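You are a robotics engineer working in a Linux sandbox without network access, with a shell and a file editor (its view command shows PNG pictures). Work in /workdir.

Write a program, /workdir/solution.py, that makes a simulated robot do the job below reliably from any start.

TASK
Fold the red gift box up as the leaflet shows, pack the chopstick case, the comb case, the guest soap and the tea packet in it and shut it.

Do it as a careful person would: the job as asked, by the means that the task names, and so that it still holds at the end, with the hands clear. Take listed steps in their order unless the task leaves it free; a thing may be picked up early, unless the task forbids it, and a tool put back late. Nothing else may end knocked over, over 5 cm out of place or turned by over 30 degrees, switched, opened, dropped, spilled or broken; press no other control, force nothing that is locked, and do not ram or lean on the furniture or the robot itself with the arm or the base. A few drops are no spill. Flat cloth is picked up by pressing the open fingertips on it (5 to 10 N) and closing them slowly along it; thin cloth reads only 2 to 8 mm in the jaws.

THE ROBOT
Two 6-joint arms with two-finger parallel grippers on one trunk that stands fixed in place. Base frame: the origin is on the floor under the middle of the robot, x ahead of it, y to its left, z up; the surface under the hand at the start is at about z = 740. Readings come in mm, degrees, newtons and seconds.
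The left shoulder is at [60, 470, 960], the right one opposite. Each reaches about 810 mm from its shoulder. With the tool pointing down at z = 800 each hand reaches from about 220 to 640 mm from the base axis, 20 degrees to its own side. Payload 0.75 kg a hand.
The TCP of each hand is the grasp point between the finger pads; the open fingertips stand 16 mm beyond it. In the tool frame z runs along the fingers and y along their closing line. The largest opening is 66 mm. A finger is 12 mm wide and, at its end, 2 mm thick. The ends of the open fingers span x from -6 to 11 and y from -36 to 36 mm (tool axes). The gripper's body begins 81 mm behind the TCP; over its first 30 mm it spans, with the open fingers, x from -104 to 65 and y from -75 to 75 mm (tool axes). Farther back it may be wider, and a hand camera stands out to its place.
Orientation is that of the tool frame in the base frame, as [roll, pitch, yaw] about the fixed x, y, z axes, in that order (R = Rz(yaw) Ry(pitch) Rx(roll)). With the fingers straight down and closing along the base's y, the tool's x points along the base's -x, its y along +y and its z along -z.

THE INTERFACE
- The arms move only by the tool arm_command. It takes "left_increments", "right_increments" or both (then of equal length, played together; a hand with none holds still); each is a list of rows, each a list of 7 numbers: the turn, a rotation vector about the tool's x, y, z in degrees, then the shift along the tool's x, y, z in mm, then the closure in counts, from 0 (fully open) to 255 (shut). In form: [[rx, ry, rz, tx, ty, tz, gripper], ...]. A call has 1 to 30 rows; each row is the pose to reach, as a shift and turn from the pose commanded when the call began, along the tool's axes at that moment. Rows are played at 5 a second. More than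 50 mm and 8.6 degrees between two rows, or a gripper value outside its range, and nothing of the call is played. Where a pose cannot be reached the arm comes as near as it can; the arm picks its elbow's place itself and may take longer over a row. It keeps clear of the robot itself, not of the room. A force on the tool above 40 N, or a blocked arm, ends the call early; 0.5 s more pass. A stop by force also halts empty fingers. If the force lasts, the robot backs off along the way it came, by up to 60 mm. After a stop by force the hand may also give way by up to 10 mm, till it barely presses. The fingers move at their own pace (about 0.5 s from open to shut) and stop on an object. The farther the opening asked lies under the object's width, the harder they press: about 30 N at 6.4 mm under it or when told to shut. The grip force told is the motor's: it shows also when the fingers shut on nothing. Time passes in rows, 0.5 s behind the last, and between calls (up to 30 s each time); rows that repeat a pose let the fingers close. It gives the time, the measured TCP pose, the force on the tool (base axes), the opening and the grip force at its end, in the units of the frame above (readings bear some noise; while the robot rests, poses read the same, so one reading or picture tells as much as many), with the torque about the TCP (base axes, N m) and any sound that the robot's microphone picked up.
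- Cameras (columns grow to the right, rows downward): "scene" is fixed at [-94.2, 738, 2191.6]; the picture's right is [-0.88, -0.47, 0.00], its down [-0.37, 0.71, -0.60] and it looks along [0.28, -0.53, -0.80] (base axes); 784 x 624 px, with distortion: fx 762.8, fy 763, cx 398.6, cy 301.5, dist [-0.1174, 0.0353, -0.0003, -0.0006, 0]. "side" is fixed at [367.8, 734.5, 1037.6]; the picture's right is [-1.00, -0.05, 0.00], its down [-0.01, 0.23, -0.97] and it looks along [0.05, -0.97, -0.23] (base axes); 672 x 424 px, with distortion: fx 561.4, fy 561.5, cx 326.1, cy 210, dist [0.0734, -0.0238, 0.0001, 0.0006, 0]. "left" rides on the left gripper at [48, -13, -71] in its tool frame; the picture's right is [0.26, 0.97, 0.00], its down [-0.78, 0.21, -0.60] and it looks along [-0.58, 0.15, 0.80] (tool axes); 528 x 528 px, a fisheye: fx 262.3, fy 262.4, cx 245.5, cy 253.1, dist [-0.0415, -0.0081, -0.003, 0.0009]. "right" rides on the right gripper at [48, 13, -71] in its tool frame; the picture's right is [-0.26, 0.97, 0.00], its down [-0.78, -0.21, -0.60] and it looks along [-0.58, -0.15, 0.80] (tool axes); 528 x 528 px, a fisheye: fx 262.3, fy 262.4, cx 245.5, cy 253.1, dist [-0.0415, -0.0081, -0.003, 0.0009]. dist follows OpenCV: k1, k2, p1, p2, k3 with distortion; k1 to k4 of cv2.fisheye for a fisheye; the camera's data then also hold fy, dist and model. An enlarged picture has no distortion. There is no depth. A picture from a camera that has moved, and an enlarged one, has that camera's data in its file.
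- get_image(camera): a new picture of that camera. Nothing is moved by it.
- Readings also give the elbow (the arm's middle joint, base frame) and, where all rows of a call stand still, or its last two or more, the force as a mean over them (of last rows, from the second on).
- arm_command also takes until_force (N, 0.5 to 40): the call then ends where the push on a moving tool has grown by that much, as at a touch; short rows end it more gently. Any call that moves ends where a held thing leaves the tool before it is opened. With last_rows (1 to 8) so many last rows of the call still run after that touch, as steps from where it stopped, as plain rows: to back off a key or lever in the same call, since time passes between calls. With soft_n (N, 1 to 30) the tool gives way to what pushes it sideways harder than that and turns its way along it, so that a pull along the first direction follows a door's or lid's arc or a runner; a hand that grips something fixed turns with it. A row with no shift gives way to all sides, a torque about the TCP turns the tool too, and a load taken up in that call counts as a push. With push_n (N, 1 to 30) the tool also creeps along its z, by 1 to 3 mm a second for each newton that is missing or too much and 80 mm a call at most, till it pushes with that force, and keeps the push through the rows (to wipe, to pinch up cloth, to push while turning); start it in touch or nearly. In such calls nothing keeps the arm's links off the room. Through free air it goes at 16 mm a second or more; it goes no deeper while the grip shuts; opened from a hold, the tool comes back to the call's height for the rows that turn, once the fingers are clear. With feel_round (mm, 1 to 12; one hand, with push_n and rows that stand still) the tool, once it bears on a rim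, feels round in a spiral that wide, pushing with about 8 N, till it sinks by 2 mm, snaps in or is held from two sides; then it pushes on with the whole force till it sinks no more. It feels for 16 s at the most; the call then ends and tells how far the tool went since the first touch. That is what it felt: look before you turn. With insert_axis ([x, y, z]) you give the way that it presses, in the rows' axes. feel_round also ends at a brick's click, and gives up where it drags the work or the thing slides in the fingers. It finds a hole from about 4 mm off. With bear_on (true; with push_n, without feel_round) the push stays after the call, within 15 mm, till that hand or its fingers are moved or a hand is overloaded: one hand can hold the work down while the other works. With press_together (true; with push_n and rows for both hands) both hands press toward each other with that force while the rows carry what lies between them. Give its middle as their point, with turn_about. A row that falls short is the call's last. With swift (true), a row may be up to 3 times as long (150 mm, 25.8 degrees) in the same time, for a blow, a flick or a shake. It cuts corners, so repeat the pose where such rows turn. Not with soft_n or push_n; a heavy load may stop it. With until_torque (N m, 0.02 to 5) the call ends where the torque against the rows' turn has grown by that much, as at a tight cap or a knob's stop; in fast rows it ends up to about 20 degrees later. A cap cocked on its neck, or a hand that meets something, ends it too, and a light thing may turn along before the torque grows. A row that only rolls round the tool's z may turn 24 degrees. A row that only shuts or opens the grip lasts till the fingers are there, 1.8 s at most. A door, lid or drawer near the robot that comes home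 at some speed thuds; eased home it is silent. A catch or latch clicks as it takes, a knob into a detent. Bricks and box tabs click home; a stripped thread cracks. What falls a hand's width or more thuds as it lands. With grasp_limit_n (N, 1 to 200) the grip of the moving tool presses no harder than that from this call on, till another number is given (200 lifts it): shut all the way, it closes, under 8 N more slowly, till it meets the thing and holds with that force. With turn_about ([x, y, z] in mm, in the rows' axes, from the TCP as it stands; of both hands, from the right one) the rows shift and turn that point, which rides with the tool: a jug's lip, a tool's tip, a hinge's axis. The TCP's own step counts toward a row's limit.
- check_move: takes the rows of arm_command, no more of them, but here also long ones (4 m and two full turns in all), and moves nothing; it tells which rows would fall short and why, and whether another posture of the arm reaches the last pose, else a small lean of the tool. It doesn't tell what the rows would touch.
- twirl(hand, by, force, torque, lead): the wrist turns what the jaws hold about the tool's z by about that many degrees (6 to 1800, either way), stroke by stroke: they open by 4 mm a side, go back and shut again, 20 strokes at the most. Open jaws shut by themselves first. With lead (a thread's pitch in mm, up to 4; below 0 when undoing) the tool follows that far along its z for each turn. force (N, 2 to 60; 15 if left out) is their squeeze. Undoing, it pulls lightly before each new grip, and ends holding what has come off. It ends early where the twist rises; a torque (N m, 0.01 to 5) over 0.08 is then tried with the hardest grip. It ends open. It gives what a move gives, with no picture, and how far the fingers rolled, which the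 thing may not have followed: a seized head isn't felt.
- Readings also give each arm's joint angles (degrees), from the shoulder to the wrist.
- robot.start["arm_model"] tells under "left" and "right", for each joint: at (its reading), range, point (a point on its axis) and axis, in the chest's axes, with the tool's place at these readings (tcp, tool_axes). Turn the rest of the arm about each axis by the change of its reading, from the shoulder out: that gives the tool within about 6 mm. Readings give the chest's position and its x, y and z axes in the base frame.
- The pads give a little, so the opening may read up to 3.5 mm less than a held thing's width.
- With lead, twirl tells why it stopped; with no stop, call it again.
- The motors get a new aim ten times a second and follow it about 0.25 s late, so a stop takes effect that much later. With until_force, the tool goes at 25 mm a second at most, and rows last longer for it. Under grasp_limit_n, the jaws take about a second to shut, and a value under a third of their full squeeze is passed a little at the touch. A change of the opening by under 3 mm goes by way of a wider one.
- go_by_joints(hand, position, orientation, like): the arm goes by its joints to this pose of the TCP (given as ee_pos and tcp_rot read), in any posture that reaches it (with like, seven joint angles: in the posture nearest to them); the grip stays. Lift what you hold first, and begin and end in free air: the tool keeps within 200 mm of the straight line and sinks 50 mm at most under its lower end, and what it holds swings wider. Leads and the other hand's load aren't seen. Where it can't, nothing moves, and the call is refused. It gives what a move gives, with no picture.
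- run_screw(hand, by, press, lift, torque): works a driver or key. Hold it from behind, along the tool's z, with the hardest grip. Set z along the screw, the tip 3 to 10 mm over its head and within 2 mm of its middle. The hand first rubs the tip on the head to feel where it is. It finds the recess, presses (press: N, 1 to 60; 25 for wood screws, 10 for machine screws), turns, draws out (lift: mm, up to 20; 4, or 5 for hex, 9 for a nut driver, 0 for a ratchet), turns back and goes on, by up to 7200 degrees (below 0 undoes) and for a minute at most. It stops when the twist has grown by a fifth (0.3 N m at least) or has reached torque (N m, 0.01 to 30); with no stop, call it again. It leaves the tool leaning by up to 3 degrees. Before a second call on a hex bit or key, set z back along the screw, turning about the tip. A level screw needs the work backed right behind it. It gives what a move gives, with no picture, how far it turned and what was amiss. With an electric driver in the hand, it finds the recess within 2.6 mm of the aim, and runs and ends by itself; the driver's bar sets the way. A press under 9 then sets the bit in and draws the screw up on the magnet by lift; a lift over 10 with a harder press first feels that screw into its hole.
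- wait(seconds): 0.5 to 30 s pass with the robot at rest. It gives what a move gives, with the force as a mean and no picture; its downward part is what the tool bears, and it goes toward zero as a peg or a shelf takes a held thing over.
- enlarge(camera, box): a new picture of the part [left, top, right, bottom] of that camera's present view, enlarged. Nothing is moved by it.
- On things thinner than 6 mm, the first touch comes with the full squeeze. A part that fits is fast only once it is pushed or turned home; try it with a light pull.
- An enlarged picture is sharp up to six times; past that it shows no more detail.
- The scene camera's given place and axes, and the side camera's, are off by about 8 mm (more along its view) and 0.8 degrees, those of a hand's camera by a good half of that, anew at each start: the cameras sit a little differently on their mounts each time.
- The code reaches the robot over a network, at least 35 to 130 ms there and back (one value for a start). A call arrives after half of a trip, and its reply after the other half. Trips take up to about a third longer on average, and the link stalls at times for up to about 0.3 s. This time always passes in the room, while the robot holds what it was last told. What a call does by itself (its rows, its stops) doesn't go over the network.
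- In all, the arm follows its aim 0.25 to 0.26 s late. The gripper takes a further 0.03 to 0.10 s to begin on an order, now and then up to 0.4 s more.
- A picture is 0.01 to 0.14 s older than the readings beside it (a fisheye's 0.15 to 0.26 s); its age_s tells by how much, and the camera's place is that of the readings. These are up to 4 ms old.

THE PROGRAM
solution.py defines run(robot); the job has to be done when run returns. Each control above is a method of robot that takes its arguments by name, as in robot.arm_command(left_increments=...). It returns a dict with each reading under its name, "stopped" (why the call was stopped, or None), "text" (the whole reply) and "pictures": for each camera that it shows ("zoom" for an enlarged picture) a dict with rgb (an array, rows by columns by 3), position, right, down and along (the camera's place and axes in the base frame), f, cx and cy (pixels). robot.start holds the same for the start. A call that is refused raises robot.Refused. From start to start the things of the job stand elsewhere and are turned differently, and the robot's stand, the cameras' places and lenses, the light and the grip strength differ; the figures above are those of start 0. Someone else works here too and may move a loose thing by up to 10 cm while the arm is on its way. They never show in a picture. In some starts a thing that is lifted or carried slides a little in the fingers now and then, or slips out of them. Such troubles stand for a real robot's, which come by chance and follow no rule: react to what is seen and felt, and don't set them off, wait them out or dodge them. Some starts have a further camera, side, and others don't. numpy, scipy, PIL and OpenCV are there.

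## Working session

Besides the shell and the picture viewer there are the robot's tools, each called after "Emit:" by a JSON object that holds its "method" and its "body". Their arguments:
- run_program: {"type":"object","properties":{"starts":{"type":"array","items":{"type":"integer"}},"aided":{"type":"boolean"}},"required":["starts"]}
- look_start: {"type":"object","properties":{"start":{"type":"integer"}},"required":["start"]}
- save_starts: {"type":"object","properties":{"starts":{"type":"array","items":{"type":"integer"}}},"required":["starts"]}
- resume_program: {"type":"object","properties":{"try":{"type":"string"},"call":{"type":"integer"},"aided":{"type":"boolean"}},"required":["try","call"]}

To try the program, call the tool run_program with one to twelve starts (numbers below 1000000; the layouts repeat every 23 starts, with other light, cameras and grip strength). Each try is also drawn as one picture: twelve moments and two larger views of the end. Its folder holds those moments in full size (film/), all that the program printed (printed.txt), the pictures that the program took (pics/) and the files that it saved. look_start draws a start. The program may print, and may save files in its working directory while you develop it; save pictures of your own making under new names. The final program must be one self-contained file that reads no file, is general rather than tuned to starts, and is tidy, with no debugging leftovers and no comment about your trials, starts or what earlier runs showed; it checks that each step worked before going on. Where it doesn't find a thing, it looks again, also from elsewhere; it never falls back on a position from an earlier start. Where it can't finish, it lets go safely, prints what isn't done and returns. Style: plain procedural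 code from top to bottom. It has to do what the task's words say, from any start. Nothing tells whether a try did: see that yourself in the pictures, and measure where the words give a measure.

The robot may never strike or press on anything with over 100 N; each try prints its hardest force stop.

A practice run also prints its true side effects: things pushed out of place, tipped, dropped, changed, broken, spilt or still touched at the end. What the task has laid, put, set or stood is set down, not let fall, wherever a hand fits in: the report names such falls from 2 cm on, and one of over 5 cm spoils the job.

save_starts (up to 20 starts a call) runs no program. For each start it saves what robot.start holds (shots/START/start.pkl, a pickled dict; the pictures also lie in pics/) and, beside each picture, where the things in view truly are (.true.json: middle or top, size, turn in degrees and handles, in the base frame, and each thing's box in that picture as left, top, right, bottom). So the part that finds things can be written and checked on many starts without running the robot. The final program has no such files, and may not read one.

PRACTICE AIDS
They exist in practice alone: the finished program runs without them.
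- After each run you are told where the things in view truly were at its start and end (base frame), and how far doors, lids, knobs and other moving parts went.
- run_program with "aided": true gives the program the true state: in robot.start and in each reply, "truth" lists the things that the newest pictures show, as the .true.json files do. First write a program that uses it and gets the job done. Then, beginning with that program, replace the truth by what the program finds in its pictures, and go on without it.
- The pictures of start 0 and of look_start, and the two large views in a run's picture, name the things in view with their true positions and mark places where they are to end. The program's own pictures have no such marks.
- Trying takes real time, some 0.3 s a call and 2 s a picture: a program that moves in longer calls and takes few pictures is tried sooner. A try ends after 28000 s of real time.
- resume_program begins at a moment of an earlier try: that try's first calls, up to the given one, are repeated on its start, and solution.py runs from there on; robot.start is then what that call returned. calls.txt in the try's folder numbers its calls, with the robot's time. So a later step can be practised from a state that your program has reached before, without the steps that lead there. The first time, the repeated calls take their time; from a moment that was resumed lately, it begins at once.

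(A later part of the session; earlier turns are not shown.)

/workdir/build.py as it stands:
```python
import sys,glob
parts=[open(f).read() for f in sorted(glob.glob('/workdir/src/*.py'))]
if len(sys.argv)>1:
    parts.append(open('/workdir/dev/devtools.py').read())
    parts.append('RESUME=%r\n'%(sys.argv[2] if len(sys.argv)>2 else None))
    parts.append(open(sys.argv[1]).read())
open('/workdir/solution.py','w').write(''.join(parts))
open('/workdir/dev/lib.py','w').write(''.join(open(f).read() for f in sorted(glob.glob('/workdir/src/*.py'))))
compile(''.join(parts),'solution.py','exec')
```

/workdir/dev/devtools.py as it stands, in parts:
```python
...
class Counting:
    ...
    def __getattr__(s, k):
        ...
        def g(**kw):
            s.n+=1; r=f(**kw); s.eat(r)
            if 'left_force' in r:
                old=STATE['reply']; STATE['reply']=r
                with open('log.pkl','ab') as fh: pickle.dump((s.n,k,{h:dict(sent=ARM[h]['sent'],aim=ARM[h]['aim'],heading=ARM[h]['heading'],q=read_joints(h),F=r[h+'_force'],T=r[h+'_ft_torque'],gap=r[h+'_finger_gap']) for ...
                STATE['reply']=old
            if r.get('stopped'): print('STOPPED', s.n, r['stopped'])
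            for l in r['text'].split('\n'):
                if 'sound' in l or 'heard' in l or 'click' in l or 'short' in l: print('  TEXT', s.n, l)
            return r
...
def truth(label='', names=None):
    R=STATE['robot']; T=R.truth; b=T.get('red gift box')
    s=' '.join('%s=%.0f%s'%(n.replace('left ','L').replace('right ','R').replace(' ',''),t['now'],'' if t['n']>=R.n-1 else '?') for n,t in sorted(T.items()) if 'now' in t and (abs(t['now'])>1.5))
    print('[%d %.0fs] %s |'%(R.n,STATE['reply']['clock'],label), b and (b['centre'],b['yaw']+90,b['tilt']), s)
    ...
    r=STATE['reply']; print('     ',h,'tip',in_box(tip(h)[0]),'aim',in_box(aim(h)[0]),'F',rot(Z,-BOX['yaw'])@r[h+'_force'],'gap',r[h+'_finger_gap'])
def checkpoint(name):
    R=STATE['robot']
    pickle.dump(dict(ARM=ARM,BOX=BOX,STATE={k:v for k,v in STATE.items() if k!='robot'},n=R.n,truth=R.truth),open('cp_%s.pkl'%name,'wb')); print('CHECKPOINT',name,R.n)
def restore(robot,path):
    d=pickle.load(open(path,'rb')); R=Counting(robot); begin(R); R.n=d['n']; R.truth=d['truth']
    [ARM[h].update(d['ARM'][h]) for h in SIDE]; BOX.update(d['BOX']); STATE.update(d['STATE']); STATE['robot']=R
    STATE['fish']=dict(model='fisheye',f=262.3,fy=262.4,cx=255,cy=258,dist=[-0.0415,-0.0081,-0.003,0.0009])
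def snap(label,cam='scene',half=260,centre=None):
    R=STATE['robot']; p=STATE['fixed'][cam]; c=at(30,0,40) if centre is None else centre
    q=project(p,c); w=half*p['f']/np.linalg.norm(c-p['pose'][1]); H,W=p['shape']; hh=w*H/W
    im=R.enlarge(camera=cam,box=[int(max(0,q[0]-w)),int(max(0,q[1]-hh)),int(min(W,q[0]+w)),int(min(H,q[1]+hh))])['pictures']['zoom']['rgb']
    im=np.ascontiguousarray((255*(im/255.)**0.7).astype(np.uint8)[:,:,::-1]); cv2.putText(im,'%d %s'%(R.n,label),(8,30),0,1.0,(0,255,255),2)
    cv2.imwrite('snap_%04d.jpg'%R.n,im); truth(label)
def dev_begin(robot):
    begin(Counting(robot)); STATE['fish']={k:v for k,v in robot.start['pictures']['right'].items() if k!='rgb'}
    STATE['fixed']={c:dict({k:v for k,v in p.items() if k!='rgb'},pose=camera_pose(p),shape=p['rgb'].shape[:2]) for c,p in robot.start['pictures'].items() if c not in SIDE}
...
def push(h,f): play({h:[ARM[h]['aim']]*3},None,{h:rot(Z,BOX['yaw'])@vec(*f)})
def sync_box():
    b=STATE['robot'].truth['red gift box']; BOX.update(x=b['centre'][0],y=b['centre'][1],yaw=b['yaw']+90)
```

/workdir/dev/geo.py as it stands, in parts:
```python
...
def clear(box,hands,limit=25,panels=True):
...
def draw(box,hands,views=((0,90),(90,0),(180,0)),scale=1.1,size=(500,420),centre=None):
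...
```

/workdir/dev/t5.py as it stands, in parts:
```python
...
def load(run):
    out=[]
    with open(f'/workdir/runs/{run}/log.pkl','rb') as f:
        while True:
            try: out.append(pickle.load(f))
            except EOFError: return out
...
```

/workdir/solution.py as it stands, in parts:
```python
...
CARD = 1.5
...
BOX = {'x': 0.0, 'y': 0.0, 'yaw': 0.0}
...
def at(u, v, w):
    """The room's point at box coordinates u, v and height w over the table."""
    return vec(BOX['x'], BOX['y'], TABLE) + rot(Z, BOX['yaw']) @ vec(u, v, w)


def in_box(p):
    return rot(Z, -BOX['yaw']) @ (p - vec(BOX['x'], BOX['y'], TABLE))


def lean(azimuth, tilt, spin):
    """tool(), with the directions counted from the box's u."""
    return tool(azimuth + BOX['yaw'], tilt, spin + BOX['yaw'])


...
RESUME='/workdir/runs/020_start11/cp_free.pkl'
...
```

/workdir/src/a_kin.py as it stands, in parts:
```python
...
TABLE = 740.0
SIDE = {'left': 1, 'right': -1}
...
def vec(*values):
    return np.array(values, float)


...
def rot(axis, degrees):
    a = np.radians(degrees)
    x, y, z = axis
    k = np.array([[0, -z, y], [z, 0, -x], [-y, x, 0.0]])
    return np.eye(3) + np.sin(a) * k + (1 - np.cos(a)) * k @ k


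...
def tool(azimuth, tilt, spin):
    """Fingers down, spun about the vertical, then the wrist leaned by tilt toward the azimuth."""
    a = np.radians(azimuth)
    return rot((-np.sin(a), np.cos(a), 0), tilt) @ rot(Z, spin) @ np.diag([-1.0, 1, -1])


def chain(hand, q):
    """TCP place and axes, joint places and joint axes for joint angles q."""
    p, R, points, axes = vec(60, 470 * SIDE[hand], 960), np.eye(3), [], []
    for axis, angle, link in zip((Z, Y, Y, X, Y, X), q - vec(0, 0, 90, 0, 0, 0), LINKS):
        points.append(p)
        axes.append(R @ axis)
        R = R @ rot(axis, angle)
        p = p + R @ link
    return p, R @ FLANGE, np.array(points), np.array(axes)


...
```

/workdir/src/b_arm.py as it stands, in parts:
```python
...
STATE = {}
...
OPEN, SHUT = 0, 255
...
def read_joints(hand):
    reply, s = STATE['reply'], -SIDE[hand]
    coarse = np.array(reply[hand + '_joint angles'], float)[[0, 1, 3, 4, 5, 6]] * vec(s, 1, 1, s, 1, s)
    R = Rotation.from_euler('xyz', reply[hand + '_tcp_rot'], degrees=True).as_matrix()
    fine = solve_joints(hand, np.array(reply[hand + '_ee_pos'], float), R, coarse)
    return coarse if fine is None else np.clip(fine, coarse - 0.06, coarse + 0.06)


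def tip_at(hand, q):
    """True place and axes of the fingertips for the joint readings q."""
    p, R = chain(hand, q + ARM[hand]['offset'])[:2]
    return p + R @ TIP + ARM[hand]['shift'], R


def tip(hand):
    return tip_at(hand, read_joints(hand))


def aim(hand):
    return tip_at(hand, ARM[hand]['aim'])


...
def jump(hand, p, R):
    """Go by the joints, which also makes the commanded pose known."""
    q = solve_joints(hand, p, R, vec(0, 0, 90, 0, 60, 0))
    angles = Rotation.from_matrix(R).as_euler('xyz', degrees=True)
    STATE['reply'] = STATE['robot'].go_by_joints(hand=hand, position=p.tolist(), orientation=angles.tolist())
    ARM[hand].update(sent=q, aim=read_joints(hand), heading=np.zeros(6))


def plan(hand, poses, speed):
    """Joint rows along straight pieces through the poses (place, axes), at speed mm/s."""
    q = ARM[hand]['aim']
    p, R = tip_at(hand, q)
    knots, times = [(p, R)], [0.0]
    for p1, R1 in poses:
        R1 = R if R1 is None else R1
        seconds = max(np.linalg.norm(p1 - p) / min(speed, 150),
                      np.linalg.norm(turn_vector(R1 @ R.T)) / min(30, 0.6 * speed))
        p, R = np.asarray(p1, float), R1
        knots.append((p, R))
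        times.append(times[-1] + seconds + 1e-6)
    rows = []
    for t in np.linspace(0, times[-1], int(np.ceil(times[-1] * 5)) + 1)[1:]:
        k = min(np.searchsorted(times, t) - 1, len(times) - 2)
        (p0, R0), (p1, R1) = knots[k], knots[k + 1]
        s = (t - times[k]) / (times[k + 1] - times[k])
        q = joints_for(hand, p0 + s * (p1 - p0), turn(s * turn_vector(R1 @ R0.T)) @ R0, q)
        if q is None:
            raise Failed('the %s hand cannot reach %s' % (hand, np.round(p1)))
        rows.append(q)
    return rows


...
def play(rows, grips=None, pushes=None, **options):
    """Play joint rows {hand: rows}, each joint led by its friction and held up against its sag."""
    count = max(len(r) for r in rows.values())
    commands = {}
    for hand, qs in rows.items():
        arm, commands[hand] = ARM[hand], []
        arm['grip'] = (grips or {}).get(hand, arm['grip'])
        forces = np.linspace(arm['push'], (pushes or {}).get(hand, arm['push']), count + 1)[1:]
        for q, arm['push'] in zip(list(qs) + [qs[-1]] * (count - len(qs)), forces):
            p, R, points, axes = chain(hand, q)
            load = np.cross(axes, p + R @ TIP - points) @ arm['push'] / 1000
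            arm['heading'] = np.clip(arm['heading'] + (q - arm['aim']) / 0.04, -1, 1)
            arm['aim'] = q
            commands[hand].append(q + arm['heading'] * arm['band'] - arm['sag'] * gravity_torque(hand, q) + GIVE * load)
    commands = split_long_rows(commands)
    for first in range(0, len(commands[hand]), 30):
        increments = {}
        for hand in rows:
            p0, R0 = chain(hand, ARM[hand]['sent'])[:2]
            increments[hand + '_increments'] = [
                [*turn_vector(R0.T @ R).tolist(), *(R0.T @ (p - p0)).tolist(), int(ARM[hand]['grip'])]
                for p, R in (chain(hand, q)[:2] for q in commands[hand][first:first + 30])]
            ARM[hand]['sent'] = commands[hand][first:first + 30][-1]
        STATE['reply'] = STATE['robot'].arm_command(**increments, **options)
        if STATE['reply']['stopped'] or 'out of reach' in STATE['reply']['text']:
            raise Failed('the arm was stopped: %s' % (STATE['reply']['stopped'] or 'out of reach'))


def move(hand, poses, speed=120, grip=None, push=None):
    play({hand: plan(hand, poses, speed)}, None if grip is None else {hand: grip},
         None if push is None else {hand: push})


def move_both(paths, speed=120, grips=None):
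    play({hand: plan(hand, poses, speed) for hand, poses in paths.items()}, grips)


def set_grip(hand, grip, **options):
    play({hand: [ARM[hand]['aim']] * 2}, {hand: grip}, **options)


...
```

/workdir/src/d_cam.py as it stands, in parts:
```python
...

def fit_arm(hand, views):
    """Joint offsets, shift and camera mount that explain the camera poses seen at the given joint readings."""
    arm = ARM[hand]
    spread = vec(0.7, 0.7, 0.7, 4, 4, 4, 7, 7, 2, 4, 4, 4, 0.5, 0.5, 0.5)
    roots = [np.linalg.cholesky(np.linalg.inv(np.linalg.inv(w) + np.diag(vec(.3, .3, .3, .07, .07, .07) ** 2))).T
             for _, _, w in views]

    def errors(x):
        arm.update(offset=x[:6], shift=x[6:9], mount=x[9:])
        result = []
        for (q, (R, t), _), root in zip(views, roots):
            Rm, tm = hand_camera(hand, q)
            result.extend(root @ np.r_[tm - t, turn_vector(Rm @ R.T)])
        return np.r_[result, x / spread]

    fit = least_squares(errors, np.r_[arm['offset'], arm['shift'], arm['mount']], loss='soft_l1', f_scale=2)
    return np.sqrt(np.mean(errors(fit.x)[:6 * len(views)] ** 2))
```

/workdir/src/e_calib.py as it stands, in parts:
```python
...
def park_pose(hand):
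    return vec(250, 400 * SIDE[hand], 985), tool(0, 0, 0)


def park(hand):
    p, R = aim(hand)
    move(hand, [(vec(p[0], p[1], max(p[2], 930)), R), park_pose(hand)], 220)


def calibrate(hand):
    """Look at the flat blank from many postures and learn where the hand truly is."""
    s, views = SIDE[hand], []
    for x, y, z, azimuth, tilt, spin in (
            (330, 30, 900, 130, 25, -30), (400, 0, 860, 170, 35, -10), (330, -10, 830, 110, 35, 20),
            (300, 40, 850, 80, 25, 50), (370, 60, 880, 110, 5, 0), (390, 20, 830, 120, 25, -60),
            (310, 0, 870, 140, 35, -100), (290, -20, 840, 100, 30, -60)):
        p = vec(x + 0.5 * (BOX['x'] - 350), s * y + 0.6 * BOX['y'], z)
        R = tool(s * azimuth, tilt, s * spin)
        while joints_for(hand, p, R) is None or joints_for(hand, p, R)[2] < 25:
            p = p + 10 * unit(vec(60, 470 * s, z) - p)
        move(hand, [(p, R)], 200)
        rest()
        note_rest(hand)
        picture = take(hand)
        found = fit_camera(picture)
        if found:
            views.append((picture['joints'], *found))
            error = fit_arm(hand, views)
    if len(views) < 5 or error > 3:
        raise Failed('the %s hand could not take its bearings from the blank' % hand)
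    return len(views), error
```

View /workdir/pics/g.png

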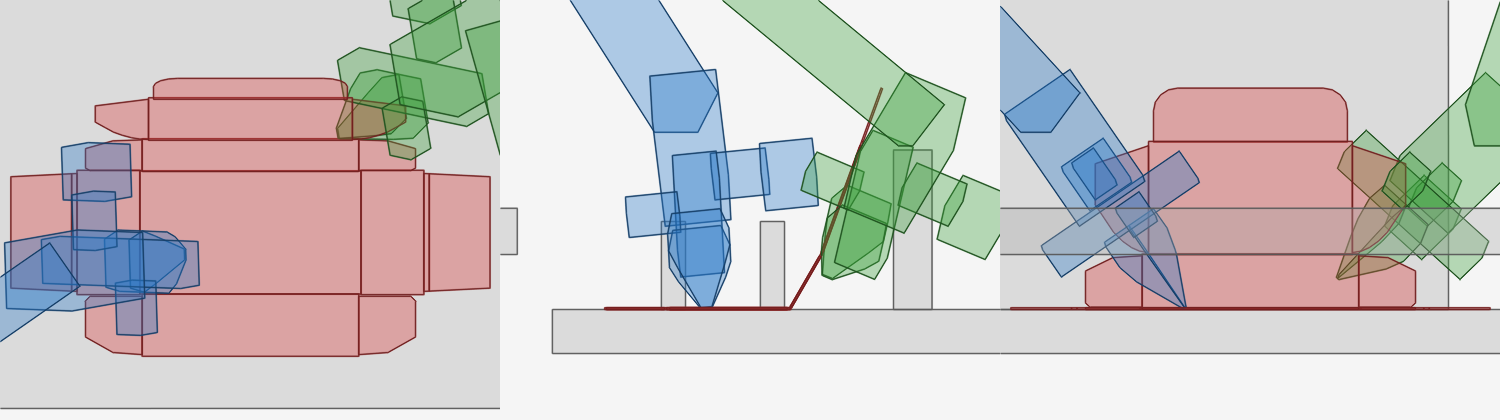

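```bash
cd /workdir && python3 - <<'E'
s=open('src/d_cam.py').read()
s=s.replace("def fit_arm(hand, views):","def fit_arm(hand, views, touches=()):")
s=s.replace("        return np.r_[result, x / spread]","""        for q in touches:
            p, R = tip_at(hand, q)
            result.append((p[2] - drop(R) - TABLE - CARD) / 0.1)
        return np.r_[result, x / spread]""")
s=s.replace("spread = vec(0.7, 0.7, 0.7, 4, 4, 4, 7, 7, 2,","spread = vec(0.7, 0.7, 0.7, 4, 4, 4, 7, 7, 1.5,")
open('src/d_cam.py','w').write(s)
s=open('src/a_kin.py').read()
s=s.replace("def chain(hand, q):",'''def drop(R):
    """How far the lowest corner of the shut fingertips lies under their middle."""
    return 5 * abs(R[2, 0]) + 1.5 * abs(R[2, 1])


def chain(hand, q):''')
open('src/a_kin.py','w').write(s)
s=open('src/e_calib.py').read()
s=s.replace("    return len(views), error","""    R = tool(s * 110, 35 if hand == 'left' else 15, 0)
    move(hand, [(at(0, 70 * s, 30), R)], 150, SHUT)
    move(hand, [(at(0, 70 * s, -4), R)], 30)
    error = fit_arm(hand, views, [read_joints(hand)])
    move(hand, [(at(0, 70 * s, 60), R)])
    return len(views), error""")
open('src/e_calib.py','w').write(s)
E
cat > src/g_hold.py <<'E'


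# ---------------------------------------------------------------- holding, sliding and lifting the card

def way(u, v, w=0):
    """The room's direction for a direction in box axes."""
    return rot(Z, BOX['yaw']) @ vec(u, v, w)


def press(spots, force):
    """Set shut fingertips on the card, {hand: (u, v, axes)}, and press with that force."""
    move_both({hand: [(at(u, v, 25), R)] for hand, (u, v, R) in spots.items()}, 150, dict.fromkeys(spots, SHUT))
    move_both({hand: [(at(u, v, CARD + drop(R) - 0.5), R)] for hand, (u, v, R) in spots.items()}, 40)
    play({hand: [ARM[hand]['aim']] * 3 for hand in spots}, None, dict.fromkeys(spots, -force * Z))


def let_go(*hands, height=40):
    play({hand: [ARM[hand]['aim']] * 2 for hand in hands}, None, dict.fromkeys(hands, np.zeros(3)))
    move_both({hand: [(tip(hand)[0] + height * Z, None)] for hand in hands})


def slide_box(x, y, yaw):
    """Draw the card over the table under both hands' fingertips."""
    press({'left': (0, 75, tool(110, 38, 0)), 'right': (0, -75, tool(-110, 20, 0))}, 5)
    spots = {hand: in_box(tip(hand)[0]) for hand in SIDE}
    heights = {hand: aim(hand)[0][2] for hand in SIDE}
    start, goal = vec(BOX['x'], BOX['y'], BOX['yaw']), vec(x, y, yaw)
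    paths = {hand: [np.r_[pose[:2] + (rot(Z, pose[2]) @ spots[hand])[:2], heights[hand]]
                    for pose in np.linspace(start, goal, 5)[1:]] for hand in SIDE}
    move_together({hand: [(p, None) for p in paths[hand]] for hand in SIDE}, 60)
    left, right = tip('left')[0], tip('right')[0]
    line, was = left - right, spots['left'] - spots['right']
    yaw = np.degrees(np.arctan2(was[0], was[1]) - np.arctan2(line[0], line[1]))
    centre = (left + right - rot(Z, yaw) @ (spots['left'] + spots['right'])) / 2
    BOX.update(x=centre[0], y=centre[1], yaw=yaw)
    let_go('left', 'right')


def catch_edge(hand, u, v, inward, spin):
    """Bring an open finger's inner face against the card's edge at u, v with its tip below the card.

    A first stroke leaves the flap a little raised; the second one then meets the edge higher up the finger.
    Returns a function from (depth inward, height) to the hand's pose.
    """
    R = lean(inward + 180, 4, spin)
    ahead = rot(Z, inward) @ way(1, 0)
    along = np.cross(Z, ahead)
    along *= np.sign(along @ (at(u, v, 0) - vec(60, 470 * SIDE[hand], TABLE)))
    half = 33 * R[:, 1] * np.sign(R[:, 1] @ ahead)
    origin = at(u, v, 0)

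    def pose(depth, height, aside=0):
        return origin + depth * ahead + height * Z + aside * along + half, R

    def finger():
        return tip(hand)[0] - half - origin

    move(hand, [pose(-4, 25, 12)], 150, OPEN)
    move(hand, [pose(-4, -3, 12)], 30)
    print('  land', finger() @ ahead, finger()[2])
    origin = origin + finger()[2] * Z
    move(hand, [pose(3, -1.2)], 15)
    print('  slid', finger() @ ahead, finger()[2])
    origin = origin + min(finger() @ ahead, 2) * ahead
    move(hand, [pose(3, 4)], 6)
    print('  lift', finger() @ ahead, finger()[2]); truth()
    move(hand, [pose(-4, 4), pose(-3, 3, 12)], 15)
    truth()
    move(hand, [pose(-2.5, -1.5, 12), pose(3, -1.2)], 15)
    print('  slid', finger() @ ahead, finger()[2]); truth()
    return pose
E
python3 - <<'E'
s=open('/workdir/src/b_arm.py').read()
s=s.replace("def plan(hand, poses, speed):","def plan(hand, poses, speed, count=None):")
s=s.replace("int(np.ceil(times[-1] * 5)) + 1)[1:]:","(count or int(np.ceil(times[-1] * 5))) + 1)[1:]:")
s=s.replace("def set_grip(",'''def move_together(paths, speed):
    """Both hands set out and arrive at the same time."""
    count = max(len(plan(hand, poses, speed)) for hand, poses in paths.items())
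    play({hand: plan(hand, poses, speed, count) for hand, poses in paths.items()})


def set_grip(''')
open('/workdir/src/b_arm.py','w').write(s)
E
cat > dev/m.py <<'E'
def start_up(robot):
    dev_begin(robot); sync_box()
    for h in SIDE: jump(h,*park_pose(h))
    for h in SIDE:
        print(h,calibrate(h)); park(h); a=ARM[h]; print(a['offset'],a['shift'],a['mount'],a['band']*10,a['sag']*10)
    checkpoint('cal')
def chain_end(g,l,t):
    a=np.radians(np.cumsum([g,l,t])); L=vec(57,109,51.5)
    return 217.5-L@np.cos(a), L@np.sin(a)
def run(robot):
    if RESUME: restore(robot,RESUME)
    else: start_up(robot)
    sync_box(); mark('slide')
    slide_box(295,-115,-5); print(BOX); truth('slid'); sync_box(); mark('tuck')
    move('right',[(at(150,-80,60),None)])
    press({'left':(25,30,tool(100,35,0))},12); truth('pressed'); sync_box()
    checkpoint('A')
    pose=catch_edge('right',273.5,-40,180,-90)
    for t in (0.03,0.08,0.15,0.3,0.5,0.75,1):
        d,h=chain_end(34*t,27*t,14*t)
        move('right',[pose(d+3,h)],20); truth(t)
    snap('up')
    move('right',[pose(d+3,h+15)],20); snap('free')
    checkpoint('B')
E
cat >> dev/devtools.py <<'E'
def mark(name): STATE['mark']=name
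E
cat > dry.py <<'E'
"""Dry run of solution.py against a kinematics-only stand-in: crashes, reach, clearances. usage: dry.py start [panels]"""
import sys,os,pickle,runpy,json,glob,numpy as np
from scipy.spatial.transform import Rotation as Rot
sys.path.insert(0,'/workdir/dev'); import geo,cv2
os.makedirs('/tmp/dry',exist_ok=True); os.chdir('/tmp/dry')
G=runpy.run_path('/workdir/solution.py'); G=G['run'].__globals__
start=int(sys.argv[1]) if len(sys.argv)>1 else 11
class Fake:
    class Refused(Exception): pass
    def __init__(s):
        s.start=pickle.load(open(f'/workdir/shots/{start}/start.pkl','rb')); s.t=0; s.last=dict(s.start)
        s.start['truth']=json.load(open(f'/workdir/shots/{start}/pics/000_scene.true.json'))['things']
    def reply(s,dt):
        s.t+=dt; r=dict(s.last,clock=s.t,text='',stopped=None,truth=[])
        for h,a in G['ARM'].items():
            q=a['aim']; p,R=G['chain'](h,q)[:2]; k=-G['SIDE'][h]
            r[h+'_ee_pos']=p.tolist(); r[h+'_tcp_rot']=Rot.from_matrix(R).as_euler('xyz',degrees=True).tolist()
            j=q*[k,1,1,k,1,k]; r[h+'_joint angles']=[j[0],j[1],0,*j[2:]]; r[h+'_finger_gap']=66*(1-a['grip']/255)
        return r
    def arm_command(s,**k):
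        for h in ('left','right'):
            rows=k.get(h+'_increments')
            if rows:
                n=len(rows); assert n<=30; a=np.vstack([np.zeros(7),rows])
                assert np.linalg.norm(np.diff(a[:,3:6],axis=0),axis=1).max()<50
        return s.reply(n*0.2+0.6)
    def wait(s,seconds): return s.reply(seconds)
    def go_by_joints(s,hand,position,orientation):
        G['ARM'][hand]['aim']=G['solve_joints'](hand,np.array(position),Rot.from_euler('xyz',orientation,degrees=True).as_matrix(),np.array([0,0,90,0,60,0]))
        return s.reply(2.4)
    def get_image(s,camera): s.t+=2; return dict(text='',pictures={camera:dict(s.start['pictures'][camera])})
    def enlarge(s,camera,box): s.t+=2; return dict(text='',pictures={'zoom':dict(s.start['pictures'][camera])})
f=Fake(); WORST={}; JR={}; SH=[]
play=G['play']
def hands_now(qs): return {h:(*G['tip_at'](h,qs[h]),66*(1-G['ARM'][h]['grip']/255)) for h in qs}
def checked(rows,grips=None,*a,**k):
    ARM=G['ARM']; m=G['STATE'].get('mark','')
    for h,g in (grips or {}).items(): ARM[h]['grip']=g
    last={h:ARM[h]['aim'] for h in ARM}
    for i in range(max(len(r) for r in rows.values())):
        qs={h:(rows[h][min(i,len(rows[h])-1)] if h in rows else ARM[h]['aim']) for h in ARM}
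        for key,d in geo.clear(G['BOX'],hands_now(qs),20).items():
            if key[0][1:] in ('fp','fm') and (key[1]=='table' or key[1] in G['PANELS']) and 'f' not in sys.argv[2:]: continue
            if key[1] in G['PANELS'] and d>5: continue
            w=WORST.setdefault(m,{}); w[key]=min(w.get(key,99),d)
        for h in rows:
            JR.setdefault(m,{}).setdefault(h,[]).append(np.r_[qs[h],np.abs(qs[h]-last[h]).max()])
        last=qs
    return play(rows,grips,*a,**k)
G['play']=checked
def snap(label,*a,**k):
    im=geo.draw(G['BOX'],hands_now({h:G['ARM'][h]['aim'] for h in G['ARM']}),views=((180,90),(-90,0),(180,0)),scale=0.7,size=(270,260)); cv2.putText(im,str(label),(5,18),0,.6,(0,0,0),1); SH.append(im)
for n in ('where','truth','snaph','checkpoint','print'): G[n]=lambda *a,**k:None
G['snap']=snap
sb=G['sync_box']; G['sync_box']=lambda *a: sb() if G['BOX']['x']==0 else None
G['calibrate']=lambda h:(8,0)
G['DRY']=True
try: G['run'](f); print('dry ok, time',round(f.t))
finally:
    for m in JR:
        print(m,' '.join('%s/%s:%.0f'%(a,b.replace(' ',''),d) for (a,b),d in WORST.get(m,{}).items()))
        for h,q in JR[m].items():
            q=np.array(q); print('    ',h[0],'elbow>%d'%q[:,2].min(),'roll %d..%d pitch %d..%d spin %d..%d step %d'%(q[:,3].min(),q[:,3].max(),q[:,4].min(),q[:,4].max(),q[:,5].min(),q[:,5].max(),q[:,6].max()))
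    if SH:
        if len(SH)%2: SH.append(SH[0]*0)
        cv2.imwrite('/workdir/pics/g.png',np.vstack([np.hstack(SH[i:i+2]) for i in range(0,len(SH),2)]))
E
python3 build.py dev/m.py && python3 dry.py 9
```

```text
dry ok, time 52
 
     l elbow>128 roll 0..0 pitch 80..80 spin -19..-19 step 3
     r elbow>128 roll 0..0 pitch 80..80 spin 19..19 step 3
slide 
     l elbow>91 roll -70..-1 pitch 4..75 spin -34..5 step 21
     r elbow>120 roll 1..49 pitch 10..74 spin -2..25 step 12
tuck 
     r elbow>47 roll 1..28 pitch 19..82 spin 10..132 step 8
     l elbow>79 roll -33..-29 pitch 14..22 spin -36..-32 step 10
```

```bash
cd /workdir; ls; wc -l src/*.py dev/*.py build.py dry.py
```

```text
build.py
dev
dry.py
pics
runs
sheet.py
shots
solution.py
src
start0
   96 src/a_kin.py
  159 src/b_arm.py
   95 src/c_model.py
  124 src/d_cam.py
   40 src/e_calib.py
   71 src/g_hold.py
   18 dev/base0.py
   83 dev/box.py
   41 dev/cam.py
   55 dev/devtools.py
   23 dev/e1.py
   36 dev/e2.py
   21 dev/e3.py
   61 dev/geo.py
   31 dev/kin.py
  585 dev/lib.py
   24 dev/m.py
   14 dev/mv.py
   13 dev/t1.py
   38 dev/t2.py
   26 dev/t3.py
   10 dev/t4.py
   21 dev/t5.py
    8 dev/t6.py
    9 build.py
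   66 dry.py
 1768 total
```

```bash
cd /workdir; cat src/a_kin.py src/b_arm.py
```

```text
import numpy as np
import cv2
from scipy.ndimage import map_coordinates
from scipy.optimize import least_squares
from scipy.spatial.transform import Rotation

# ---------------------------------------------------------------- geometry

X, Y, Z = np.eye(3)
TABLE = 740.0
SIDE = {'left': 1, 'right': -1}
OTHER = {'left': 'right', 'right': 'left'}
TIP = np.array([3.1, 0.0, 16.0])
FLANGE = np.array([[0, 0, 1], [0, 1, 0], [-1, 0, 0.0]])
LINKS = np.array([[0, 0, 0], [59.55, 0, 300], [200, 0, 0], [100, 0, 0], [104.7, 0, 0], [95, 0, 0]])
LIMITS = np.array([[-175, 175], [-104, 70], [2, 178], [-175, 175], [-105, 126], [-175, 175.0]])


class Failed(Exception):
    """A step that could not be done."""


def vec(*values):
    return np.array(values, float)


def unit(v):
    return v / (np.linalg.norm(v) + 1e-12)


def rot(axis, degrees):
    a = np.radians(degrees)
    x, y, z = axis
    k = np.array([[0, -z, y], [z, 0, -x], [-y, x, 0.0]])
    return np.eye(3) + np.sin(a) * k + (1 - np.cos(a)) * k @ k


def turn(rotvec):
    return rot(unit(np.asarray(rotvec, float)), np.linalg.norm(rotvec))


def turn_vector(R):
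    return Rotation.from_matrix(R).as_rotvec(degrees=True)


def tool(azimuth, tilt, spin):
    """Fingers down, spun about the vertical, then the wrist leaned by tilt toward the azimuth."""
    a = np.radians(azimuth)
    return rot((-np.sin(a), np.cos(a), 0), tilt) @ rot(Z, spin) @ np.diag([-1.0, 1, -1])


def drop(R):
    """How far the lowest corner of the shut fingertips lies under their middle."""
    return 5 * abs(R[2, 0]) + 1.5 * abs(R[2, 1])


def chain(hand, q):
    """TCP place and axes, joint places and joint axes for joint angles q."""
    p, R, points, axes = vec(60, 470 * SIDE[hand], 960), np.eye(3), [], []
    for axis, angle, link in zip((Z, Y, Y, X, Y, X), q - vec(0, 0, 90, 0, 0, 0), LINKS):
        points.append(p)
        axes.append(R @ axis)
        R = R @ rot(axis, angle)
        p = p + R @ link
    return p, R @ FLANGE, np.array(points), np.array(axes)


def solve_joints(hand, p, R, near):
    """Joint angles that put the TCP at p with axes R, or None when out of reach."""
    w = p - 199.7 * R[:, 2] - vec(60, 470 * SIDE[hand], 960)
    upper, d = np.hypot(59.55, 300), np.linalg.norm(w)
    if d > upper + 299:
        return None
    bend = np.degrees(np.arctan2(300, 59.55))
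    waist = np.degrees(np.arctan2(w[1], w[0]))
    shoulder = bend - np.degrees(np.arctan2(w[2], np.hypot(w[0], w[1]))
                                 + np.arccos((upper ** 2 + d * d - 9e4) / (2 * upper * d)))
    elbow = 270 - bend - np.degrees(np.arccos((upper ** 2 + 9e4 - d * d) / (600 * upper)))
    M = (rot(Z, waist) @ rot(Y, shoulder + elbow - 90)).T @ R @ FLANGE.T
    a, b, c = np.degrees([np.arctan2(M[1, 0], -M[2, 0]), np.arccos(np.clip(M[0, 0], -1, 1)),
                          np.arctan2(M[0, 1], M[0, 2])])
    options = [vec(waist, shoulder, elbow, a, b, c),
               vec(waist, shoulder, elbow, a % 360 - 180, -b, c % 360 - 180)]
    return min(options, key=lambda q: np.abs(q - near)[3:5].sum())


def gravity_torque(hand, q):
    p, R, points, axes = chain(hand, q)
    masses = ((1, points[1] + 0.69 * (points[2] - points[1]), 0.79),
              (2, points[2] + 0.52 * (points[3] - points[2]), 0.32),
              (3, (points[3] + points[4]) / 2, 0.41), (5, p + R @ vec(-12, 0, -108), 0.81))
    torque = np.zeros(6)
    for last, centre, mass in masses:
        arm = (centre - points[:last + 1]) / 1000
        torque[:last + 1] += 9.81 * mass * (axes[:last + 1, 1] * arm[:, 0] - axes[:last + 1, 0] * arm[:, 1])
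    return torque


# ---------------------------------------------------------------- moving the arms

STATE = {}
ARM = {}
OPEN, SHUT = 0, 255
GIVE = vec(0.15, 0.16, 0.13, 0.6, 0.35, 1.0)


def begin(robot):
    STATE.update(robot=robot, reply=robot.start)
    for hand in SIDE:
        ARM[hand] = dict(offset=np.zeros(6), shift=np.zeros(3), mount=np.zeros(6), grip=OPEN,
                         band=vec(0.15, 0.82, 0.45, 0.27, 0.28, 0.3), sag=vec(0, 0.16, 0.11, 0.3, 0.3, 0),
                         heading=np.zeros(6), push=np.zeros(3), rests=[])
        ARM[hand]['aim'] = ARM[hand]['sent'] = read_joints(hand)


def read_joints(hand):
    reply, s = STATE['reply'], -SIDE[hand]
    coarse = np.array(reply[hand + '_joint angles'], float)[[0, 1, 3, 4, 5, 6]] * vec(s, 1, 1, s, 1, s)
    R = Rotation.from_euler('xyz', reply[hand + '_tcp_rot'], degrees=True).as_matrix()
    fine = solve_joints(hand, np.array(reply[hand + '_ee_pos'], float), R, coarse)
    return coarse if fine is None else np.clip(fine, coarse - 0.06, coarse + 0.06)


def tip_at(hand, q):
    """True place and axes of the fingertips for the joint readings q."""
    p, R = chain(hand, q + ARM[hand]['offset'])[:2]
    return p + R @ TIP + ARM[hand]['shift'], R


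def tip(hand):
    return tip_at(hand, read_joints(hand))


def aim(hand):
    return tip_at(hand, ARM[hand]['aim'])


def joints_for(hand, p, R, near=None):
    """Joint readings at which the fingertips truly have that pose; None if there are none."""
    arm = ARM[hand]
    near = vec(0, 0, 90, 0, 60, 0) if near is None else near + arm['offset']
    q = solve_joints(hand, p - R @ TIP - arm['shift'], R, near)
    if q is None:
        return None
    q = q - arm['offset']
    return q if np.all((q > LIMITS[:, 0] + 2) & (q < LIMITS[:, 1] - 1.5)) else None


def jump(hand, p, R):
    """Go by the joints, which also makes the commanded pose known."""
    q = solve_joints(hand, p, R, vec(0, 0, 90, 0, 60, 0))
    angles = Rotation.from_matrix(R).as_euler('xyz', degrees=True)
    STATE['reply'] = STATE['robot'].go_by_joints(hand=hand, position=p.tolist(), orientation=angles.tolist())
    ARM[hand].update(sent=q, aim=read_joints(hand), heading=np.zeros(6))


def plan(hand, poses, speed, count=None):
    """Joint rows along straight pieces through the poses (place, axes), at speed mm/s."""
    q = ARM[hand]['aim']
    p, R = tip_at(hand, q)
    knots, times = [(p, R)], [0.0]
    for p1, R1 in poses:
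        R1 = R if R1 is None else R1
        seconds = max(np.linalg.norm(p1 - p) / min(speed, 150),
                      np.linalg.norm(turn_vector(R1 @ R.T)) / min(30, 0.6 * speed))
        p, R = np.asarray(p1, float), R1
        knots.append((p, R))
        times.append(times[-1] + seconds + 1e-6)
    rows = []
    for t in np.linspace(0, times[-1], (count or int(np.ceil(times[-1] * 5))) + 1)[1:]:
        k = min(np.searchsorted(times, t) - 1, len(times) - 2)
        (p0, R0), (p1, R1) = knots[k], knots[k + 1]
        s = (t - times[k]) / (times[k + 1] - times[k])
        q = joints_for(hand, p0 + s * (p1 - p0), turn(s * turn_vector(R1 @ R0.T)) @ R0, q)
        if q is None:
            raise Failed('the %s hand cannot reach %s' % (hand, np.round(p1)))
        rows.append(q)
    return rows


def split_long_rows(commands):
    result = {hand: [] for hand in commands}
    last = {hand: ARM[hand]['sent'] for hand in commands}
    for row in zip(*commands.values()):
        pieces = 1
        for hand, q in zip(commands, row):
            (p0, R0), (p1, R1) = chain(hand, last[hand])[:2], chain(hand, q)[:2]
            size = max(np.linalg.norm(p1 - p0) / 46, np.linalg.norm(turn_vector(R1 @ R0.T)) / 8)
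            pieces = max(pieces, int(np.ceil(size)))
        for hand, q in zip(commands, row):
            result[hand].extend(np.linspace(last[hand], q, pieces + 1)[1:])
            last[hand] = q
    return result


def play(rows, grips=None, pushes=None, **options):
    """Play joint rows {hand: rows}, each joint led by its friction and held up against its sag."""
    count = max(len(r) for r in rows.values())
    commands = {}
    for hand, qs in rows.items():
        arm, commands[hand] = ARM[hand], []
        arm['grip'] = (grips or {}).get(hand, arm['grip'])
        forces = np.linspace(arm['push'], (pushes or {}).get(hand, arm['push']), count + 1)[1:]
        for q, arm['push'] in zip(list(qs) + [qs[-1]] * (count - len(qs)), forces):
            p, R, points, axes = chain(hand, q)
            load = np.cross(axes, p + R @ TIP - points) @ arm['push'] / 1000
            arm['heading'] = np.clip(arm['heading'] + (q - arm['aim']) / 0.04, -1, 1)
            arm['aim'] = q
            commands[hand].append(q + arm['heading'] * arm['band'] - arm['sag'] * gravity_torque(hand, q) + GIVE * load)
    commands = split_long_rows(commands)
    for first in range(0, len(commands[hand]), 30):
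        increments = {}
        for hand in rows:
            p0, R0 = chain(hand, ARM[hand]['sent'])[:2]
            increments[hand + '_increments'] = [
                [*turn_vector(R0.T @ R).tolist(), *(R0.T @ (p - p0)).tolist(), int(ARM[hand]['grip'])]
                for p, R in (chain(hand, q)[:2] for q in commands[hand][first:first + 30])]
            ARM[hand]['sent'] = commands[hand][first:first + 30][-1]
        STATE['reply'] = STATE['robot'].arm_command(**increments, **options)
        if STATE['reply']['stopped'] or 'out of reach' in STATE['reply']['text']:
            raise Failed('the arm was stopped: %s' % (STATE['reply']['stopped'] or 'out of reach'))


def move(hand, poses, speed=120, grip=None, push=None):
    play({hand: plan(hand, poses, speed)}, None if grip is None else {hand: grip},
         None if push is None else {hand: push})


def move_both(paths, speed=120, grips=None):
    play({hand: plan(hand, poses, speed) for hand, poses in paths.items()}, grips)


def move_together(paths, speed):
    """Both hands set out and arrive at the same time."""
    count = max(len(plan(hand, poses, speed)) for hand, poses in paths.items())
    play({hand: plan(hand, poses, speed, count) for hand, poses in paths.items()})


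def set_grip(hand, grip, **options):
    play({hand: [ARM[hand]['aim']] * 2}, {hand: grip}, **options)


def note_rest(hand):
    """Learn the joints' friction and sag from where the arm has come to rest in free air."""
    arm, q = ARM[hand], read_joints(hand)
    arm['rests'].append((arm['sent'] - q, arm['heading'].copy(), gravity_torque(hand, q)))
    lag, heading, torque = (np.array(v) for v in zip(*arm['rests']))
    for j in (0, 1, 2, 4):
        A = np.vstack([np.stack([heading[:, j], -torque[:, j]], 1), [[0.7, 0], [0, 2.0]]])
        b = np.r_[lag[:, j], 0.7 * arm['band'][j], 2.0 * arm['sag'][j]]
        arm['band'][j], arm['sag'][j] = np.linalg.lstsq(A, b, rcond=None)[0]


def rest(seconds=0.5):
    STATE['reply'] = STATE['robot'].wait(seconds=seconds)
```

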